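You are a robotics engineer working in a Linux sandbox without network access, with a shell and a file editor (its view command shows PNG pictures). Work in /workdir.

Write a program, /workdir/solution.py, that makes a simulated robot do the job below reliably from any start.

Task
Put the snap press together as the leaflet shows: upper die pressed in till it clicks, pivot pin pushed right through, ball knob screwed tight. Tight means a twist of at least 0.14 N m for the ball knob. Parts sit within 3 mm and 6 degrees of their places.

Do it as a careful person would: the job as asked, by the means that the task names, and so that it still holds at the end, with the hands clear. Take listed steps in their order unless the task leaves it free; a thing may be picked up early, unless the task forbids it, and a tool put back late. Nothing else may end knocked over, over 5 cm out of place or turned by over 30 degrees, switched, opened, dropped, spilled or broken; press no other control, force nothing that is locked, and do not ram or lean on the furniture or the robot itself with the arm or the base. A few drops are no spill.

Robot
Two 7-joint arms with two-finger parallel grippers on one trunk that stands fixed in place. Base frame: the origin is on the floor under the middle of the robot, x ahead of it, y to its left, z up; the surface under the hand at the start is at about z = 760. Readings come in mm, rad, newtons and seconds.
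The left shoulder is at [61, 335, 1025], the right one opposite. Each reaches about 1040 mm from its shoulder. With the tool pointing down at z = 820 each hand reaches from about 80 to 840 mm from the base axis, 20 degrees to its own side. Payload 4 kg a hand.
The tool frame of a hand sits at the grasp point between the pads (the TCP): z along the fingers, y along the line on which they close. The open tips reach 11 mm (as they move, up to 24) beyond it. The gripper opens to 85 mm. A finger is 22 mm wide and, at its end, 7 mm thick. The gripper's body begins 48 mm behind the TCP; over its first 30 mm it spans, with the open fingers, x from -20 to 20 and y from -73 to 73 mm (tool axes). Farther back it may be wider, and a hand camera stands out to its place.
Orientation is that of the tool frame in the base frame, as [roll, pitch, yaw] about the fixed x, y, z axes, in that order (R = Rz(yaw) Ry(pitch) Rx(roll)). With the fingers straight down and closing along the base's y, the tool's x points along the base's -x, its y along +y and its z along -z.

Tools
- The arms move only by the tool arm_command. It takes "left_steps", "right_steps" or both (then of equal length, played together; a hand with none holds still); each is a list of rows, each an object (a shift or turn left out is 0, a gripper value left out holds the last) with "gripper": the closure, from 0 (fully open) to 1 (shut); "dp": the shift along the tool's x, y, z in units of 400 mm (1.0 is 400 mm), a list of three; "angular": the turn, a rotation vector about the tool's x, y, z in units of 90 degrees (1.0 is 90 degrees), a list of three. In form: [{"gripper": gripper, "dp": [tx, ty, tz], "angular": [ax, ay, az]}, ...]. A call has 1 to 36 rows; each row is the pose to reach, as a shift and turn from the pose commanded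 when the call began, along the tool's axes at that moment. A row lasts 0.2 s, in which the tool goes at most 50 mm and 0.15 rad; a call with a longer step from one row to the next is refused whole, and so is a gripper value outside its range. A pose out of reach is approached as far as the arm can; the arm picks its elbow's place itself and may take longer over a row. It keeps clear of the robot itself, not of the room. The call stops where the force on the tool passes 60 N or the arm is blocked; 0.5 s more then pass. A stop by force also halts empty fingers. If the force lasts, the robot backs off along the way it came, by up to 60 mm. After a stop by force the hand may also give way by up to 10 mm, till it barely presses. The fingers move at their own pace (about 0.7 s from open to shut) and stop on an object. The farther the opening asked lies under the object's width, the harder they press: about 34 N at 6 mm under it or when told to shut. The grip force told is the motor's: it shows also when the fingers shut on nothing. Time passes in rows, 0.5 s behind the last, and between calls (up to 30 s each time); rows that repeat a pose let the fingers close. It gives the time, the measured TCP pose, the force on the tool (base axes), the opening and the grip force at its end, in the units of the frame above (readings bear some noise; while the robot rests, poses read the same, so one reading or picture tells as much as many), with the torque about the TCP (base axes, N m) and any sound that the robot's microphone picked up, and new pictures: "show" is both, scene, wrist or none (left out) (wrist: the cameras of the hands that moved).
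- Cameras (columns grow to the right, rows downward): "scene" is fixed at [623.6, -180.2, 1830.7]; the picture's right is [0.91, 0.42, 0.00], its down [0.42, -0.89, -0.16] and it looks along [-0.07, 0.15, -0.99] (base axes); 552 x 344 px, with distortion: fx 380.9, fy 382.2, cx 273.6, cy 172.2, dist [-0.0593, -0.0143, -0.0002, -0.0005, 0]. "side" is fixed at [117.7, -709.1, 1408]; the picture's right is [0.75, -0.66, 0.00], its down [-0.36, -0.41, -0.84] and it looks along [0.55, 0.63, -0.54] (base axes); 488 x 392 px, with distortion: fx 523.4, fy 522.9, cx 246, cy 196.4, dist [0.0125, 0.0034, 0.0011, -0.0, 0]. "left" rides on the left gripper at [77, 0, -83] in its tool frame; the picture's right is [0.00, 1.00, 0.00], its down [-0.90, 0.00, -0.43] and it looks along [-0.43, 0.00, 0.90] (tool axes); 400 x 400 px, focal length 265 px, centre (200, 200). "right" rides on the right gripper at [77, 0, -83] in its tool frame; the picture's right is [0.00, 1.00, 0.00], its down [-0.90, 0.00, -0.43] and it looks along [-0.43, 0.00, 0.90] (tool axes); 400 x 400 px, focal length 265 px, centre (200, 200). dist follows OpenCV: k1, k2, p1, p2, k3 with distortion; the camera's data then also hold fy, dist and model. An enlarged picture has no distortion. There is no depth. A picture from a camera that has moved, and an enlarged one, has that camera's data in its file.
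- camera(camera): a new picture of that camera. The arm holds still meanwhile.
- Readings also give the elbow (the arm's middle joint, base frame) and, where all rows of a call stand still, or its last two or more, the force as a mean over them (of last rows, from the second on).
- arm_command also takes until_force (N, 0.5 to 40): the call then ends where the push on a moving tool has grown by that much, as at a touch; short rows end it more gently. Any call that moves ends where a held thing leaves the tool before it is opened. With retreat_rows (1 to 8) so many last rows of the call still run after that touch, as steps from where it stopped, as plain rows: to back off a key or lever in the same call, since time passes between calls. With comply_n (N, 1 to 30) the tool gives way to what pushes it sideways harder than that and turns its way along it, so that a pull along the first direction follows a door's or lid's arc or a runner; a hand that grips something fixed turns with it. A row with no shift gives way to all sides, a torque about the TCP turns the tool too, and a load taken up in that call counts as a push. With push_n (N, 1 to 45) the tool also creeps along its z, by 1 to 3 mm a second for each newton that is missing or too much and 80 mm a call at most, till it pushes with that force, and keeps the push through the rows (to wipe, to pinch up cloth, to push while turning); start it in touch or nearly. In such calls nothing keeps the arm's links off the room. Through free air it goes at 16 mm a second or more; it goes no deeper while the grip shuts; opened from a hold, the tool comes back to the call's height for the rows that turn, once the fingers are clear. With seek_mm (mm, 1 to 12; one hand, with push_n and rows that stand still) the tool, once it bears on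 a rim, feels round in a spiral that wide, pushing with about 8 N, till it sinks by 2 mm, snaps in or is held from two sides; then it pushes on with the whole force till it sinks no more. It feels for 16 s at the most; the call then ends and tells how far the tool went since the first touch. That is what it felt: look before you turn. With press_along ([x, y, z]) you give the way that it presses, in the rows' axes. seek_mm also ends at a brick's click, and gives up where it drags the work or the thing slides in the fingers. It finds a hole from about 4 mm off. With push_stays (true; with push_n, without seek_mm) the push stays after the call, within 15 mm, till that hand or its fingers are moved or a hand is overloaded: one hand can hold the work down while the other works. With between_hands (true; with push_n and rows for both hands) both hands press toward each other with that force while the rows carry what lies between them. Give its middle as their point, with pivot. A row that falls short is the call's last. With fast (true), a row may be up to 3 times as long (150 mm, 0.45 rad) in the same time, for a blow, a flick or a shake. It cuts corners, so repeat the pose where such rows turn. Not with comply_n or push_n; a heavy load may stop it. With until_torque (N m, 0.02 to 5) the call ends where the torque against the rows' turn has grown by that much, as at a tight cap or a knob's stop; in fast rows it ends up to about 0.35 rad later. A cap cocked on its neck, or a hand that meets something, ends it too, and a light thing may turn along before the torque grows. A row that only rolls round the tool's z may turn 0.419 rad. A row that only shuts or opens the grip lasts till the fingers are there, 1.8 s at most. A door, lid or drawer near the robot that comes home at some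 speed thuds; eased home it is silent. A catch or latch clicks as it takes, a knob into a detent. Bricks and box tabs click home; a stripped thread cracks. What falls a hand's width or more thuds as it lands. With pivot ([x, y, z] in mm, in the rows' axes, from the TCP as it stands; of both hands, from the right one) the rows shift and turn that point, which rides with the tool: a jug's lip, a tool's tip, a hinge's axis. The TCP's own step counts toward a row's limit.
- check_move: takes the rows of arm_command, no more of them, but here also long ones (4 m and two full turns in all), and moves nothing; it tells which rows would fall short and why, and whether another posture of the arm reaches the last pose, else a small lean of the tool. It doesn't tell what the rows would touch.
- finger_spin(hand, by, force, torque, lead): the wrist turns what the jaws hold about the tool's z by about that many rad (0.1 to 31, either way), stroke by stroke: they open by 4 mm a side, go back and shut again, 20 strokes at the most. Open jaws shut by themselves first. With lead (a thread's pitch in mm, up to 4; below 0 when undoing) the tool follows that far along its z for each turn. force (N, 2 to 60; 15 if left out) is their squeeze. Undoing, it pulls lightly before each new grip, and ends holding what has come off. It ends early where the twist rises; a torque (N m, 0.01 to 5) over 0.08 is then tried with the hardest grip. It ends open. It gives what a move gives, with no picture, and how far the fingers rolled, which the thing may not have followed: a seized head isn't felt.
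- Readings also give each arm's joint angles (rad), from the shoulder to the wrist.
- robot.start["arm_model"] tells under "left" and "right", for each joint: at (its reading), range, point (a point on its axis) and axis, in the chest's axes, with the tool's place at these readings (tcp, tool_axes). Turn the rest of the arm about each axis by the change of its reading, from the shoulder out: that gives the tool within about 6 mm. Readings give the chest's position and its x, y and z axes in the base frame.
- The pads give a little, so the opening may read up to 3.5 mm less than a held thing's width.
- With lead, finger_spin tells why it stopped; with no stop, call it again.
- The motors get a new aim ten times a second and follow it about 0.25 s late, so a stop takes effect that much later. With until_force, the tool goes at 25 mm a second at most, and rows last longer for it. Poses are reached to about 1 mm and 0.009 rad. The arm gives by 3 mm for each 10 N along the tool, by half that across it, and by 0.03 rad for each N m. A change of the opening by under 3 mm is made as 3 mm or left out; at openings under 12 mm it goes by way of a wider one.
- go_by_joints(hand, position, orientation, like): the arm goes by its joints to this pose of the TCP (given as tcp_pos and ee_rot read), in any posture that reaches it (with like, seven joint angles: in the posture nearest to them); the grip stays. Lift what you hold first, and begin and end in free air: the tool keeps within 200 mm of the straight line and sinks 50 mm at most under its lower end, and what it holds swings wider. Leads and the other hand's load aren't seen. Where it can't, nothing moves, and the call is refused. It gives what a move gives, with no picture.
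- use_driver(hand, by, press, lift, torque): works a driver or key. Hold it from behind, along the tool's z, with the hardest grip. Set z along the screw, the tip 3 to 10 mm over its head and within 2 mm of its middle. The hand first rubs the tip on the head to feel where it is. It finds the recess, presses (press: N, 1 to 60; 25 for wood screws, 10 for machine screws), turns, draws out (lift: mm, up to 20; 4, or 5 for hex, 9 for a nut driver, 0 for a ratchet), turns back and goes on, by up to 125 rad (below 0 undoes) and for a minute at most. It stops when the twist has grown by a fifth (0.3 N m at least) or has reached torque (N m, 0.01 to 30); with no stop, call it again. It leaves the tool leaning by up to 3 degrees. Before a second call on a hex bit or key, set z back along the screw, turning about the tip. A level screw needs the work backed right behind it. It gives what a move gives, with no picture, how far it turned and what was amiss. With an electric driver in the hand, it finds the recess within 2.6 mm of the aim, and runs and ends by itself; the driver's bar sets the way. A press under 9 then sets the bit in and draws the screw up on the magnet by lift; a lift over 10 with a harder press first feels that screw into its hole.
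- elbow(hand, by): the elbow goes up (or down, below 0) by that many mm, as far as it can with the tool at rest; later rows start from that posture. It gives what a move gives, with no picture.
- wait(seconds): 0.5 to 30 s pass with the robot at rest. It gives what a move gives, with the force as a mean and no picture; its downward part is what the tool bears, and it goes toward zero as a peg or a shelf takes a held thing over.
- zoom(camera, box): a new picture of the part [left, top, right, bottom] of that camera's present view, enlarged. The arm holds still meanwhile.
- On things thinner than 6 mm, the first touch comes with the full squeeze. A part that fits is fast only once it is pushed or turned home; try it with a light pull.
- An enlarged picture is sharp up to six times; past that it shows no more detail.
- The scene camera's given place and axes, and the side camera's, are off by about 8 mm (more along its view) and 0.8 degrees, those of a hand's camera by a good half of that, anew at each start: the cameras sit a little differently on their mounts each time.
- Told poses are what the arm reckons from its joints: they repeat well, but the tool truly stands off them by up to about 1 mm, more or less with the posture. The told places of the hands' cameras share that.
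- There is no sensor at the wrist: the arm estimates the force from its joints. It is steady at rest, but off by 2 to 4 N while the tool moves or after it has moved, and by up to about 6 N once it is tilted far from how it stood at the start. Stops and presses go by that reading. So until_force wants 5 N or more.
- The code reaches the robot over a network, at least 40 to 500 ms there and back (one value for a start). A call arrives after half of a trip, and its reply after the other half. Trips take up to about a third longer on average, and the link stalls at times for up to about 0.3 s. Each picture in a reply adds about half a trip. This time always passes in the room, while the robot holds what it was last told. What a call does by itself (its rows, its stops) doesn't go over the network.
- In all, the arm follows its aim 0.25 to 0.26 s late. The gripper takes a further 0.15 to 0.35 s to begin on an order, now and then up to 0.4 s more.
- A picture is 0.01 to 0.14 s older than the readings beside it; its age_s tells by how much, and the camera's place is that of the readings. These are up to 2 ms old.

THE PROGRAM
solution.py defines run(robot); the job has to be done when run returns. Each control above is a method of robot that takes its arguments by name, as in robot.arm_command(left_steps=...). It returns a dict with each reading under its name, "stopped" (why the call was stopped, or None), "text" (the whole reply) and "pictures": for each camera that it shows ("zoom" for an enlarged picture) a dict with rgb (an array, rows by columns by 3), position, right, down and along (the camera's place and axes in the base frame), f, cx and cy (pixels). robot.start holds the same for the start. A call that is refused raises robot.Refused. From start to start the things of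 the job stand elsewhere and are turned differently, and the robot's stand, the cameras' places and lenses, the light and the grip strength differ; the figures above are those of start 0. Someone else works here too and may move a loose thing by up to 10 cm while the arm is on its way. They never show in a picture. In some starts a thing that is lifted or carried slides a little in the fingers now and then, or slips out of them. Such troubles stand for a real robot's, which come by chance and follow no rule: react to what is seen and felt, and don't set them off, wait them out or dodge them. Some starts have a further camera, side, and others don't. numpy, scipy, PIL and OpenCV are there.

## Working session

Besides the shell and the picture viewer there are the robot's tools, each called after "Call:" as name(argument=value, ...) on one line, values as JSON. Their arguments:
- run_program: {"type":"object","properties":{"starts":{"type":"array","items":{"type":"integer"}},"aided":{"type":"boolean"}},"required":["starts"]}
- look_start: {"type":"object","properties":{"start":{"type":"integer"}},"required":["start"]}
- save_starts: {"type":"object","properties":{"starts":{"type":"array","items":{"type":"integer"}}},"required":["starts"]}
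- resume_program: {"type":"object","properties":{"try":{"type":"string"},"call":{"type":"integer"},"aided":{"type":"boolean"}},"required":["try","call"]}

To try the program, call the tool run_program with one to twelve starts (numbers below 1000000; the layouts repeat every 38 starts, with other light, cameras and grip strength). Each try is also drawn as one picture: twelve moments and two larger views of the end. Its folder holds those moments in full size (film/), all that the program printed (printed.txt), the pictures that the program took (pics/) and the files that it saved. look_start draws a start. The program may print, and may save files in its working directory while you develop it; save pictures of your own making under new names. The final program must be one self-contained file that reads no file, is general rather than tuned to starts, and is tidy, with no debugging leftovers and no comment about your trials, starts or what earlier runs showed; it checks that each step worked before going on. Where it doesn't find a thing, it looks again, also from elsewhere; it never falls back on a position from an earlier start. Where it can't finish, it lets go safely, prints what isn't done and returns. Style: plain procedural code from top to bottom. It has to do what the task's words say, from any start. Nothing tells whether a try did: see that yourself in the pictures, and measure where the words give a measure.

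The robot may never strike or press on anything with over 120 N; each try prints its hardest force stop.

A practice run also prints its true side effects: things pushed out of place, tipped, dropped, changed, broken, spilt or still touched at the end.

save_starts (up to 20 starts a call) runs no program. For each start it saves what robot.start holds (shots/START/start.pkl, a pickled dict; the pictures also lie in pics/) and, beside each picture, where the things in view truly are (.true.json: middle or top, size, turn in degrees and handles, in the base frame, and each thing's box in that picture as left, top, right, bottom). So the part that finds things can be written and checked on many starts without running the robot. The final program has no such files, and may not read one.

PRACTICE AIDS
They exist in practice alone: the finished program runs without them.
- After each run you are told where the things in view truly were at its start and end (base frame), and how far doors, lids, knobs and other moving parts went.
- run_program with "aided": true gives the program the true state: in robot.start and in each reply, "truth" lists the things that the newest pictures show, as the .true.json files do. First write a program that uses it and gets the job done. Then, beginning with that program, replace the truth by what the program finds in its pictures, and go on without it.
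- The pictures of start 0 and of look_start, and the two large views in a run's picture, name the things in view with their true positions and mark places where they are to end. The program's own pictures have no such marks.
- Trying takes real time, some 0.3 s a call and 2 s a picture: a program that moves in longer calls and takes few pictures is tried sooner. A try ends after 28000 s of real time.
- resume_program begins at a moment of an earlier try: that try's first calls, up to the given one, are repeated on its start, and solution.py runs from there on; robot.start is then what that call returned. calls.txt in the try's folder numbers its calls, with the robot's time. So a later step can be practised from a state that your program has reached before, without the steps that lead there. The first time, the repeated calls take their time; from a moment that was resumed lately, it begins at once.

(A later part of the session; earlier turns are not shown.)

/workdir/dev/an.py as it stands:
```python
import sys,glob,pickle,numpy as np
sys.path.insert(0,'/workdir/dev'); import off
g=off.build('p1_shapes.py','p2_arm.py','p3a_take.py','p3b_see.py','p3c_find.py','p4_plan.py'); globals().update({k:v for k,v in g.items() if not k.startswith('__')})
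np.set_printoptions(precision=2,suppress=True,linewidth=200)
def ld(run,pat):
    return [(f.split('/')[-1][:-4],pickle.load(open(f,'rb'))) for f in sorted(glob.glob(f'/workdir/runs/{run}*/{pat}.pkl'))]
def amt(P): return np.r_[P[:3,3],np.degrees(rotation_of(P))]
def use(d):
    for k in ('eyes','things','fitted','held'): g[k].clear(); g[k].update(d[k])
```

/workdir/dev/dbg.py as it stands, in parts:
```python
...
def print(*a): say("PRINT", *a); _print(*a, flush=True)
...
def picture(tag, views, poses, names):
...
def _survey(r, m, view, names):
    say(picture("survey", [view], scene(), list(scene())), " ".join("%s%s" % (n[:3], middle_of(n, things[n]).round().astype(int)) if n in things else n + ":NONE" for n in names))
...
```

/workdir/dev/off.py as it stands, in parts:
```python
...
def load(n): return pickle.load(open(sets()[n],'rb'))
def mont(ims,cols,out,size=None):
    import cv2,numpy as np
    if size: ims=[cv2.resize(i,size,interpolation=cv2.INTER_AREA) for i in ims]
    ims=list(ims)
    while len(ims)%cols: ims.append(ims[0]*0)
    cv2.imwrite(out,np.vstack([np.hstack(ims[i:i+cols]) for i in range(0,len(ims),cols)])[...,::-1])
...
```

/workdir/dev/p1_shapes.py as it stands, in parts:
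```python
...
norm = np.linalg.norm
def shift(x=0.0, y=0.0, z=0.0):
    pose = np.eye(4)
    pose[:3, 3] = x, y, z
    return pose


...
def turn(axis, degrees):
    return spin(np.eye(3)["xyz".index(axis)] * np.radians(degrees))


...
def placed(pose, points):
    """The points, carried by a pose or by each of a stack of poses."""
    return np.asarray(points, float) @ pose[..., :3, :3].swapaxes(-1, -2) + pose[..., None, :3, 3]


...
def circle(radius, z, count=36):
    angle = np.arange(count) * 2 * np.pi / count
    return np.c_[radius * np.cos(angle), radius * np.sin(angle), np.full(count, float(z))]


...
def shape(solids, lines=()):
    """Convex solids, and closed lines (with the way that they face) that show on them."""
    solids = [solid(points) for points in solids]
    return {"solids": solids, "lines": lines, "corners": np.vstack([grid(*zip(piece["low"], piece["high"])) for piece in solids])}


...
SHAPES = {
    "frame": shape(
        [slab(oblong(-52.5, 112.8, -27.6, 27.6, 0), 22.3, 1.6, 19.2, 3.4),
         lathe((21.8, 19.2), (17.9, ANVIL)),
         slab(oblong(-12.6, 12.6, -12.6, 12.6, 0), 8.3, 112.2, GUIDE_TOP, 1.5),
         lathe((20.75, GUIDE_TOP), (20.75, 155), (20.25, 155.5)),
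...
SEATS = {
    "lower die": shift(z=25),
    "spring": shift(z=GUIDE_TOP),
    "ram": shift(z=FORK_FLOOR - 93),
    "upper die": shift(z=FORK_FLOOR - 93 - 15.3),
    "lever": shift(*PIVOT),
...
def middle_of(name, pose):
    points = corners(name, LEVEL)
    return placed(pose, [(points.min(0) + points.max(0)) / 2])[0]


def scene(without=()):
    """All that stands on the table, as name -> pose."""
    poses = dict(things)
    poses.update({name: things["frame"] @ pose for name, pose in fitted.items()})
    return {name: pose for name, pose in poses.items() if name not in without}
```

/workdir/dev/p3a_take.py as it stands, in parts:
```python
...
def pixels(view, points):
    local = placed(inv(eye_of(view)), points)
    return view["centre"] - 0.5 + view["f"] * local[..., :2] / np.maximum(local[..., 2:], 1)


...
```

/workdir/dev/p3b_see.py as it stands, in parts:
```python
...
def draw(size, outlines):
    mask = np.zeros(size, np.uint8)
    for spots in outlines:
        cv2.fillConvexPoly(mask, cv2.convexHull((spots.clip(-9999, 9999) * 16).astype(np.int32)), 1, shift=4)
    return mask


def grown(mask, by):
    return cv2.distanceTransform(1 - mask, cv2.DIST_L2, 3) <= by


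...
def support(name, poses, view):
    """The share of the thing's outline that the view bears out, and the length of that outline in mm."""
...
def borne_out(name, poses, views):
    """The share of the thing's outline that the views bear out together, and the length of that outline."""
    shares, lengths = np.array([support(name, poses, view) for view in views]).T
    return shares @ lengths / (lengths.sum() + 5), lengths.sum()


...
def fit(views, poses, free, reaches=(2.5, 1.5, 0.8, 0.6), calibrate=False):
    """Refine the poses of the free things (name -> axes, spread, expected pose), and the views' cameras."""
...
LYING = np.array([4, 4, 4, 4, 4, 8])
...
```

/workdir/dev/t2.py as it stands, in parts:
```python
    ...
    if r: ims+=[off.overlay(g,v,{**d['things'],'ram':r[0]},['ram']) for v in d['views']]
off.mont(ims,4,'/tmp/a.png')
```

View /workdir/start0/pics/000_scene.png

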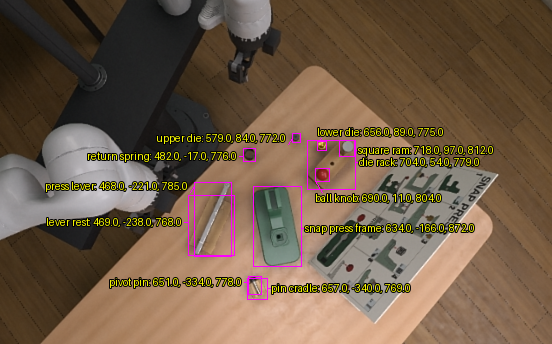

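```bash
cd /workdir/runs; for d in 026_start*; do echo "== $d $(grep -c . $d/printed.txt)"; grep -E "^\[.*=====|^[a-z ]+: |Not done|put together|Traceback|Error" $d/printed.txt | sed 's/\[[0-9]* [0-9]*s\] *//' | tr '\n' '|' | sed 's/===== //g' | cut -c1-900; echo; done; ls 026_start47 | grep -v "^v[0-9]" | head -30
```

```text
== 026_start38 190
lower die|spring|ram|upper die|upper die: the upper die didn't go in|recover|upper die|upper die: the upper die didn't go in|recover|upper die: the upper die slipped out of the fingers|recover|upper die|upper die: the upper die is no longer where it was|recover|upper die|upper die: the upper die was not found|recover|upper die|upper die: the upper die was not found|recover|upper die|upper die: the upper die was not found|Not done: upper die, lever, pin, knob, tightening the knob.|

== 026_start39 226
lower die|spring|ram|upper die|upper die: the left arm found no way|recover|upper die|upper die: the upper die didn't go in|recover|upper die|upper die: the upper die didn't go in|recover|upper die|upper die: the upper die didn't go in|recover|upper die: the upper die slipped out of the fingers|recover|upper die|upper die: the upper die was not found|recover|upper die|upper die: the upper die was not found|Not done: upper die, lever, pin, knob, tightening the knob.|

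== 026_start40 76
lower die|spring|spring: the spring slipped out of the fingers|recover|spring|spring: no hand can take the spring where it is|recover|spring|spring: the spring was not found|recover|spring|spring: no hand can take the spring where it is|recover|spring|spring: no hand can take the spring where it is|recover|spring|spring: no hand can take the spring where it is|recover|spring|spring: no hand can take the spring where it is|Not done: spring, ram, upper die, lever, pin, knob, tightening the knob.|

== 026_start41 247
lower die|spring|ram|upper die|upper die: the upper die didn't go in|recover|upper die|lever|lever: the lever didn't go in|recover|lever|lever: the hands can't bring the lever to the press|recover|lever|pin|knob|finish|The press is put together.|

== 026_start42 120
lower die|spring|ram|upper die|upper die: the fingers missed the upper die|recover|upper die|upper die: the upper die slipped out of the fingers|recover|upper die|upper die: the upper die was not found|recover|upper die|upper die: the upper die was not found|recover|upper die|upper die: the upper die was not found|recover|upper die|upper die: the upper die was not found|recover|upper die|upper die: the upper die was not found|Not done: upper die, lever, pin, knob, tightening the knob.|

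== 026_start43 238
lower die|spring|ram|upper die|upper die: the upper die didn't go in|recover|upper die|lever|pin|knob|finish|The press is put together.|

== 026_start44 163
lower die|spring|ram|upper die|lever|pin|knob|finish|The press is put together.|

== 026_start45 123
lower die|spring|ram|ram: the ram slipped out of the fingers|recover|ram|ram: the ram was not found|recover|ram|ram: the ram was not found|recover|ram|ram: the ram was not found|recover|ram|ram: the ram was not found|recover|ram|ram: the ram was not found|recover|ram|ram: the ram was not found|Not done: ram, upper die, lever, pin, knob, tightening the knob.|

== 026_start46 0

== 026_start47 313
lower die|spring|ram|upper die|lever|pin|knob|finish|tightening: the knob isn't tight|recover|finish|tightening: the knob isn't tight|recover|finish|tightening: the knob isn't tight|recover|finish|tightening: the knob isn't tight|recover|finish|The press is put together.|

== 026_start48 200
lower die|spring|ram|ram: the ram didn't go in|recover|ram|upper die|lever|pin|pin: the right arm found no way|recover|pin|knob|finish|tightening: the pin isn't right through|recover|finish|tightening: the pin isn't right through|recover|finish|tightening: the pin isn't right through|recover|finish|tightening: the pin isn't right through|recover|finish|tightening: the pin isn't right through|recover|finish|tightening: the pin isn't right through|recover|finish|tightening: the pin isn't right through|Not done: tightening the knob.|

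== 026_start49 162
lower die|spring|ram|upper die|lever|pin|knob|finish|The press is put together.|

calls.txt
film
film.png
pics
printed.txt
solution.py
state_1085.pkl
state_1100.pkl
state_1265.pkl
state_1276.pkl
state_139.pkl
state_1512.pkl
state_1527.pkl
state_209.pkl
state_303.pkl
state_418.pkl
state_491.pkl
state_565.pkl
state_643.pkl
state_69.pkl
state_847.pkl
state_858.pkl
```

```bash
cd /workdir; python3 - <<'E'
import json,glob,numpy as np
for n in range(20):
    T={}
    for f in glob.glob(f'shots/{n}/**/*.true.json',recursive=True):
        d=json.load(open(f))
        for t in (d if isinstance(d,list) else d.get('things',[])): T[t['name']]=t
    l=T.get('press lever'); r=T.get('lever rest')
    print(n, l and (l['centre'],l['yaw'],l['tilt']), r and (r['centre'],r['yaw'],r['size']), 'rest-lever yaw', l and r and round((l['yaw']-r['yaw']+90)%180-90,1), [k for k in T if k not in ('press lever','lever rest','snap press frame','lower die','return spring','square ram','pivot pin','upper die','ball knob','die rack','pin cradle')])
E
```

```text
0 ([468.0, -221.0, 785.0], -88.0, 0) ([469.0, -238.0, 768.0], -88.0, [150.0, 70.0, 16.0]) rest-lever yaw 0.0 []
1 ([618.0, -180.0, 785.0], -51.0, 0) ([659.0, -172.0, 768.0], -40.0, [150.0, 70.0, 16.0]) rest-lever yaw -11.0 []
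2 ([451.0, -32.0, 779.0], -99.0, 6) ([448.0, -176.0, 768.0], -103.0, [150.0, 70.0, 16.0]) rest-lever yaw 4.0 []
3 ([447.0, -216.0, 785.0], 62.0, 0) ([459.0, -217.0, 768.0], -130.0, [150.0, 70.0, 16.0]) rest-lever yaw 12.0 []
4 ([447.0, -150.0, 768.0], 62.0, 90) ([473.0, -272.0, 768.0], -108.0, [150.0, 70.0, 16.0]) rest-lever yaw -10.0 []
5 ([509.0, -146.0, 768.0], -88.0, 90) ([423.0, -222.0, 768.0], -108.0, [150.0, 70.0, 16.0]) rest-lever yaw 20.0 []
6 ([483.0, 27.0, 777.0], -141.0, 0) ([373.0, -272.0, 768.0], -108.0, [150.0, 70.0, 16.0]) rest-lever yaw -33.0 []
7 ([443.0, -251.0, 785.0], -84.0, 0) ([445.0, -268.0, 768.0], -84.0, [150.0, 70.0, 16.0]) rest-lever yaw 0.0 []
8 ([414.0, -289.0, 777.0], 48.0, 0) ([423.0, -172.0, 768.0], -108.0, [150.0, 70.0, 16.0]) rest-lever yaw -24.0 []
9 ([503.0, -161.0, 785.0], -93.0, 0) ([502.0, -178.0, 768.0], -93.0, [150.0, 70.0, 16.0]) rest-lever yaw 0.0 []
10 ([444.0, -267.0, 785.0], 72.0, 0) ([430.0, -209.0, 768.0], -108.0, [150.0, 70.0, 16.0]) rest-lever yaw 0.0 []
11 None None rest-lever yaw None []
12 ([763.0, -239.0, 777.0], 47.0, 0) ([598.0, -212.0, 768.0], -63.0, [150.0, 70.0, 16.0]) rest-lever yaw -70.0 []
13 ([405.0, -191.0, 768.0], 64.0, 90) ([473.0, -222.0, 768.0], -108.0, [150.0, 70.0, 16.0]) rest-lever yaw -8.0 []
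14 ([294.0, -350.0, 777.0], 80.0, 0) ([373.0, -272.0, 768.0], -108.0, [150.0, 70.0, 16.0]) rest-lever yaw 8.0 ['snap press leaflet']
15 ([626.0, -198.0, 785.0], 131.0, 0) ([633.0, -239.0, 768.0], -41.0, [150.0, 70.0, 16.0]) rest-lever yaw -8.0 ['snap press leaflet']
16 ([467.0, -238.0, 785.0], 125.0, 0) ([461.0, -220.0, 768.0], -112.0, [150.0, 70.0, 16.0]) rest-lever yaw 57.0 []
17 ([509.0, -289.0, 785.0], 90.0, 0) ([506.0, -327.0, 768.0], -93.0, [150.0, 70.0, 16.0]) rest-lever yaw 3.0 []
18 ([329.0, -284.0, 768.0], -99.0, 90) ([403.0, -305.0, 768.0], -106.0, [150.0, 70.0, 16.0]) rest-lever yaw 7.0 []
19 ([401.0, -302.0, 785.0], -81.0, 0) ([404.0, -318.0, 768.0], -81.0, [150.0, 70.0, 16.0]) rest-lever yaw 0.0 []
```

```bash
cd /workdir/dev; python3 - <<'E'
import sys; sys.path.insert(0,'/workdir/dev')
from an import *
import glob,pickle
for n in range(38,50):
    fs=sorted(glob.glob(f'/workdir/runs/026_start{n}/v*_survey.pkl'),key=lambda f:int(f.split('/v')[-1].split('_')[0]))
    print(n,[f.split('/')[-1][:4] for f in fs])
    if len(fs)>2:
        for f in (fs[0],fs[2],fs[-1]):
            d=pickle.load(open(f,'rb')); print('   ',{k[:7]:(tuple(int(x) for x in t['centre']),t['tilt']) for k,t in d['truth'].items() if k in ('spring','ram','upper die')}, list(d['fitted']))
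E
```

```text
38 ['v01_', 'v02_', 'v25_', 'v29_', 'v37_', 'v45_']
    {'spring': ((482, -17, 776), 0), 'ram': ((718, 97, 812), 180), 'upper d': ((579, 84, 772), 180)} []
    {'spring': ((653, -191, 928), 0), 'ram': ((653, -191, 910), 180), 'upper d': ((568, -463, 771), 90)} ['lower die', 'spring', 'ram']
    {'spring': ((653, -191, 928), 0), 'ram': ((653, -191, 910), 180), 'upper d': ((584, -530, 771), 90)} ['lower die', 'spring', 'ram']
39 ['v01_', 'v02_', 'v28_', 'v37_']
    {'spring': ((482, 198, 776), 0), 'ram': ((516, 332, 812), 180), 'upper d': ((420, 130, 772), 180)} []
    {'spring': ((550, 109, 928), 0), 'ram': ((550, 110, 910), 180), 'upper d': ((582, 99, 792), 180)} ['lower die', 'spring', 'ram']
    {'spring': ((550, 109, 928), 0), 'ram': ((550, 110, 910), 180), 'upper d': ((582, 99, 792), 180)} ['lower die', 'spring', 'ram']
40 ['v01_', 'v02_', 'v09_', 'v13_', 'v22_', 'v30_']
    {'spring': ((528, 209, 776), 0), 'ram': ((719, 348, 812), 180), 'upper d': ((565, 336, 772), 180)} []
    {'spring': ((644, -361, 16), 90), 'ram': ((719, 347, 812), 180), 'upper d': ((565, 336, 772), 180)} ['lower die']
    {'spring': ((644, -361, 16), 90), 'ram': ((719, 347, 812), 180), 'upper d': ((565, 336, 772), 180)} ['lower die']
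41 ['v01_', 'v02_']
42 ['v01_', 'v02_', 'v15_', 'v20_', 'v29_', 'v38_', 'v47_', 'v57_']
    {'spring': ((582, 198, 776), 0), 'ram': ((741, 154, 812), 180), 'upper d': ((667, 183, 772), 180)} []
    {'spring': ((627, -90, 928), 0), 'ram': ((627, -90, 910), 180), 'upper d': ((606, 135, 772), 180)} ['lower die', 'spring', 'ram']
    {'spring': ((627, -90, 928), 0), 'ram': ((627, -90, 910), 180), 'upper d': ((653, -31, 791), 90)} ['lower die', 'spring', 'ram']
43 ['v01_', 'v02_']
44 ['v01_', 'v02_']
45 ['v01_', 'v02_', 'v12_', 'v23_', 'v34_', 'v45_', 'v56_', 'v67_']
    {'spring': ((446, -52, 776), 0), 'ram': ((713, 173, 812), 180), 'upper d': ((617, 199, 772), 180)} []
    {'spring': ((596, -85, 928), 0), 'ram': ((746, 172, 792), 67), 'upper d': ((617, 199, 772), 180)} ['lower die', 'spring']
    {'spring': ((596, -85, 928), 0), 'ram': ((746, 172, 792), 67), 'upper d': ((617, 199, 772), 180)} ['lower die', 'spring']
46 []
47 ['v01_', 'v02_']
48 ['v01_', 'v02_']
49 ['v01_', 'v02_']
```

```bash
cd /workdir/dev; cat > t3.py <<'E'
import sys,time; sys.path.insert(0,'/workdir/dev')
from an import *
import off,cv2,glob,pickle
def changes(view, first, stood):
    """How much each pixel of the scene camera's view has changed since the first one, where no known thing explains it."""
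    def tones(picture):
        logs = cv2.GaussianBlur(np.log(picture["rgb"] + np.float32(12)), (0, 0), 1.2)
        return logs
    ratio = tones(view) - tones(first)
    small = (cv2.resize(ratio, None, fx=0.25, fy=0.25, interpolation=cv2.INTER_AREA) * 100 + 128).clip(0, 255).astype(np.uint8)
    ratio -= cv2.resize((cv2.medianBlur(small, 21) - np.float32(128)) / 100, ratio.shape[1::-1])
    return ratio
ims=[]
for n,ks,name in ((38,('v25','v37'),'upper die'),(39,('v28',),'upper die'),(42,('v15','v29'),'upper die'),(45,('v12',),'ram')):
    f=lambda k:pickle.load(open(glob.glob(f'/workdir/runs/026_start{n}/{k}_survey.pkl')[0],'rb'))
    a=f('v02')
    for k in ks:
        b=f(k); use(b); v=b['views'][0]
        r=changes(v,a['views'][0],a['things'])
        im=(np.clip(norm(r,axis=2)*250,0,255)).astype(np.uint8)[...,None].repeat(3,2)
        p=pixels(v,np.array([b['truth'][name]['centre']],float))[0]
        for i in (im,v['rgb']): cv2.circle(i,tuple(p.astype(int)),30,(255,0,0),2)
        ims+=[v['rgb'],im]
off.mont(ims,4,'/tmp/a.png',(500,312))
E
python3 t3.py
```

```text
(no output)
```

View /tmp/a.png

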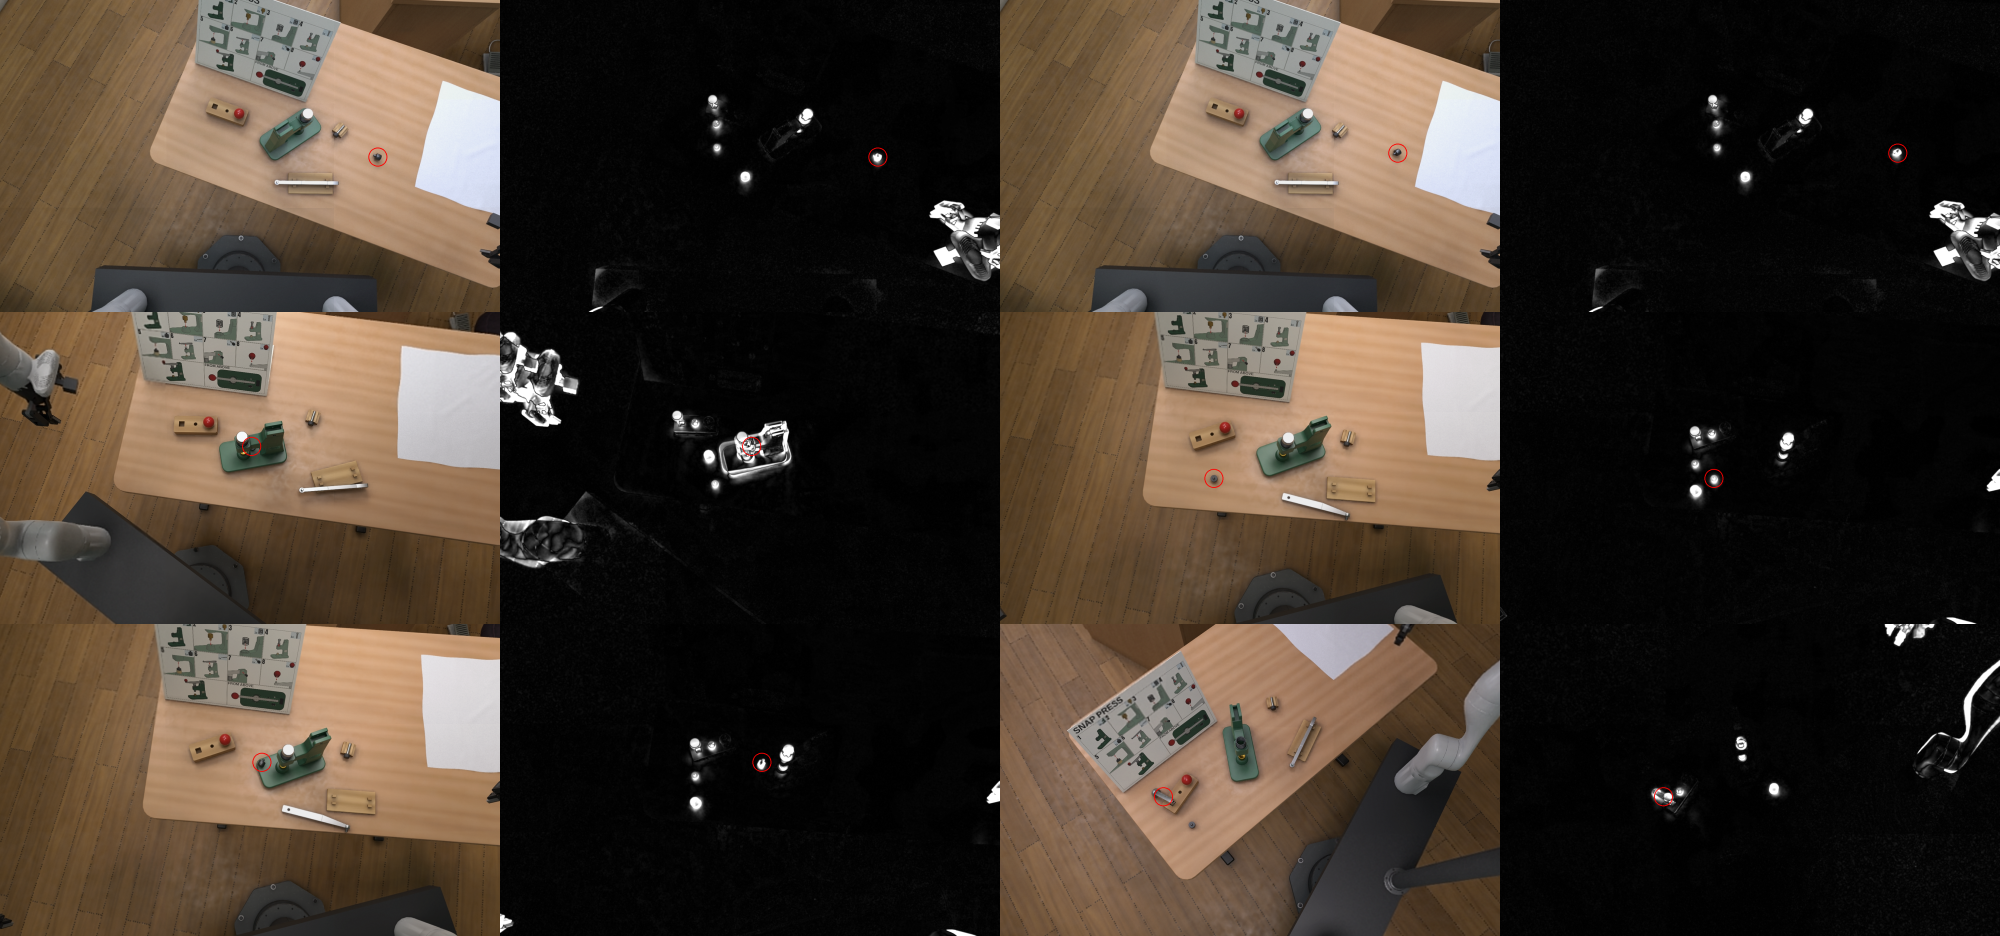

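```bash
cd /workdir/dev; cat > t4.py <<'E'
import sys,time; sys.path.insert(0,'/workdir/dev')
from an import *
import off,cv2,glob,pickle
ims=[]
for n in (38,39,40,41,42,43,44,45,47,48,49):
    d=pickle.load(open(f'/workdir/runs/026_start{n}/v02_survey.pkl','rb')); use(d); v=d['views'][0]
    t=d['truth']['lever rest']; P=shift(*t['centre'][:2],760)@turn('z',t['yaw'])
    logs=np.log(cv2.GaussianBlur(v['rgb'].astype(np.float32),(0,0),0.8)+4); tones=np.dstack([logs[...,0]-logs[...,1],logs[...,1]-logs[...,2],logs[...,1]])
    m=draw(tones.shape[:2],[pixels(v,placed(P,SHAPES['rest']['solids'][0]['points']))])
    band=grown(m,25)&~grown(m,8)
    print(n,np.median(tones[m>0],0),np.median(tones[m>0],0)-np.median(tones[band],0),np.quantile(tones[band],[.1,.9],axis=0)[:,1]-np.median(tones[band][:,1]), '%.2f'%support('rest',{**scene(),'rest':P},v)[0])
    c=pixels(v,P[None,:3,3])[0].astype(int); ims.append(cv2.getRectSubPix(v['rgb'],(260,260),tuple(map(float,c))))
off.mont(ims,6,'/tmp/a.png')
E
python3 t4.py
```

```text
38 [0.16 0.21 4.88] [-0.02  0.05 -0.13] [-0.04  0.02] 0.65
39 [0.21 0.32 4.91] [-0.02  0.1  -0.02] [-0.18  0.05] 0.47
40 [0.15 0.29 4.9 ] [-0.03  0.09  0.02] [-0.03  0.02] 0.25
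41 [0.19 0.28 4.94] [-0.02  0.08 -0.01] [-0.02  0.04] 0.57
42 [0.22 0.35 4.92] [-0.02  0.09  0.03] [-0.05  0.04] 0.80
43 [0.16 0.25 4.94] [-0.02  0.08  0.04] [-0.07  0.03] 0.74
44 [0.24 0.29 5.19] [-0.01  0.09  0.01] [-0.03  0.02] 0.87
45 [0.23 0.29 4.72] [-0.03  0.07 -0.08] [-0.03  0.02] 0.77
47 [0.19 0.3  4.88] [-0.03  0.07 -0.04] [-0.04  0.02] 0.86
48 [0.21 0.31 4.73] [-0.03  0.09 -0.01] [-0.04  0.04] 0.68Traceback (most recent call last):
  File "/workdir/dev/t4.py", line 7, in <module>
    t=d['truth']['lever rest']; P=shift(*t['centre'][:2],760)@turn('z',t['yaw'])
      ~~~~~~~~~~^^^^^^^^^^^^^^
KeyError: 'lever rest'
```

View /tmp/a.png

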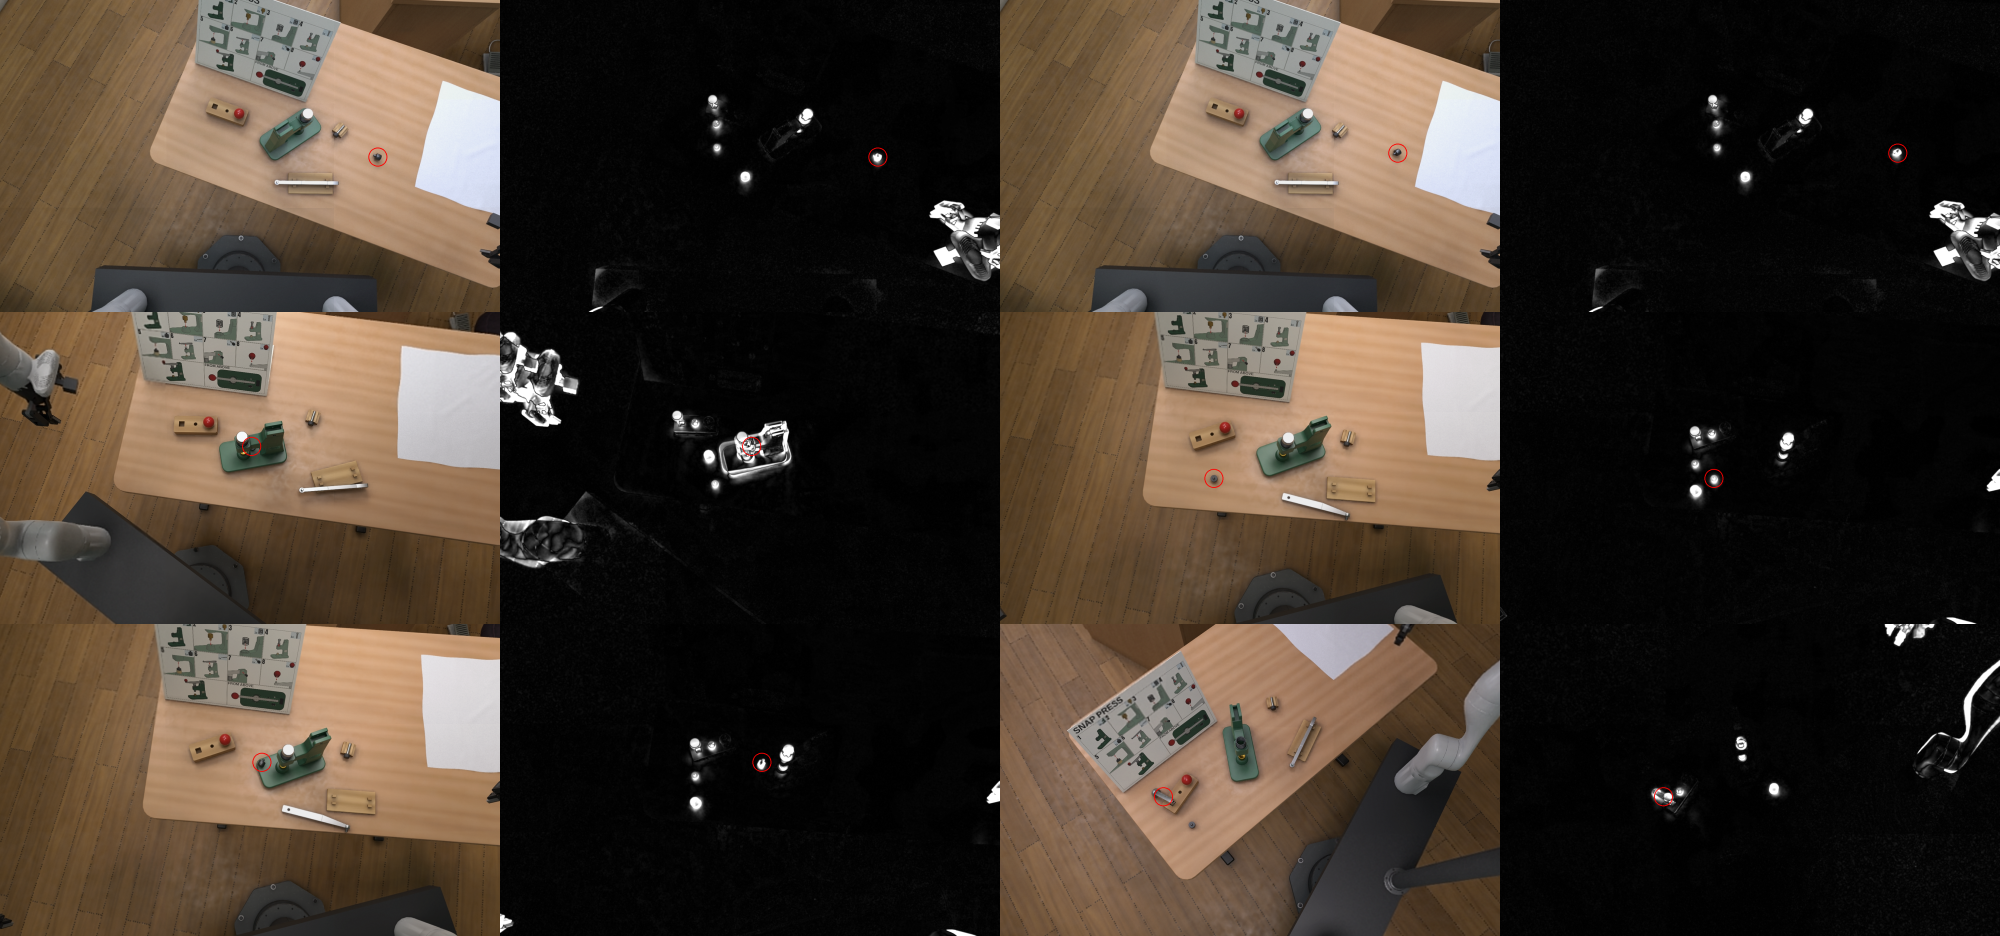

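```bash
cd /workdir/dev; cat > t5.py <<'E'
import sys,time; sys.path.insert(0,'/workdir/dev')
from an import *
import glob,pickle,collections
R=collections.defaultdict(list)
for n in (38,39,40,41,42,43,44,45,47,48,49):
    for k,d in ld(f'026_start{n}','v*_r_*'):
        name=[x for x in SEATS if x.replace(' ','')==k.split('_r_')[1]][0]
        if name not in d['poses'] or len(d['views'])<2: continue
        use(d); vs=[dict(v) for v in d['views']]
        P=fit(vs,d['poses'],{name:(d['poses'][name],LYING,d['poses'][name])})
        t=d['truth'].get(name); e=norm(middle_of(name,P[name])[:2]-t['centre'][:2]) if t else -1
        R[name].append('%d:%.2f%s'%(n,borne_out(name,P,vs)[0],'' if 0<=e<6 else '(e%d)'%e))
for k,v in R.items(): print(k,' '.join(v))
E
python3 t5.py
```

```text
lower die 38:0.97 39:0.98 40:0.98 41:0.98 42:0.98 43:0.98 44:0.98 45:0.98 47:0.98 48:0.98 49:0.98(e-1)
spring 38:0.98 39:0.96 40:0.97 40:0.61(e196) 40:0.45(e211) 40:0.43(e212) 40:0.50(e197) 40:0.45(e215) 40:0.46(e206) 40:0.73(e193) 41:0.98 42:0.98 43:0.96 44:0.98 45:0.97 47:0.98 48:0.97 49:0.96(e-1)
ram 38:0.94 39:0.94 41:0.93 42:0.95 43:0.96 44:0.94 45:0.92 45:0.54(e21) 45:0.45(e17) 45:0.72(e11) 45:0.50(e19) 45:0.65(e16) 45:0.45(e19) 45:0.44(e21) 45:0.58(e10) 47:0.95 48:0.95 49:0.92(e-1)
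upper die 38:0.97 38:0.91 39:0.94 41:0.98 42:0.98 42:0.97 42:0.10(e425) 42:0.38(e388) 43:0.96 44:0.91 47:0.97 48:0.97 49:0.96(e-1)
lever 41:0.92 41:0.90 43:0.91 44:0.95 47:0.92 48:0.88 49:0.92
pin 41:0.87 43:0.82 44:0.97 47:0.89 48:0.85 49:0.95
knob 41:0.97 43:0.98 44:0.95 47:0.97 48:0.96 49:0.95
```

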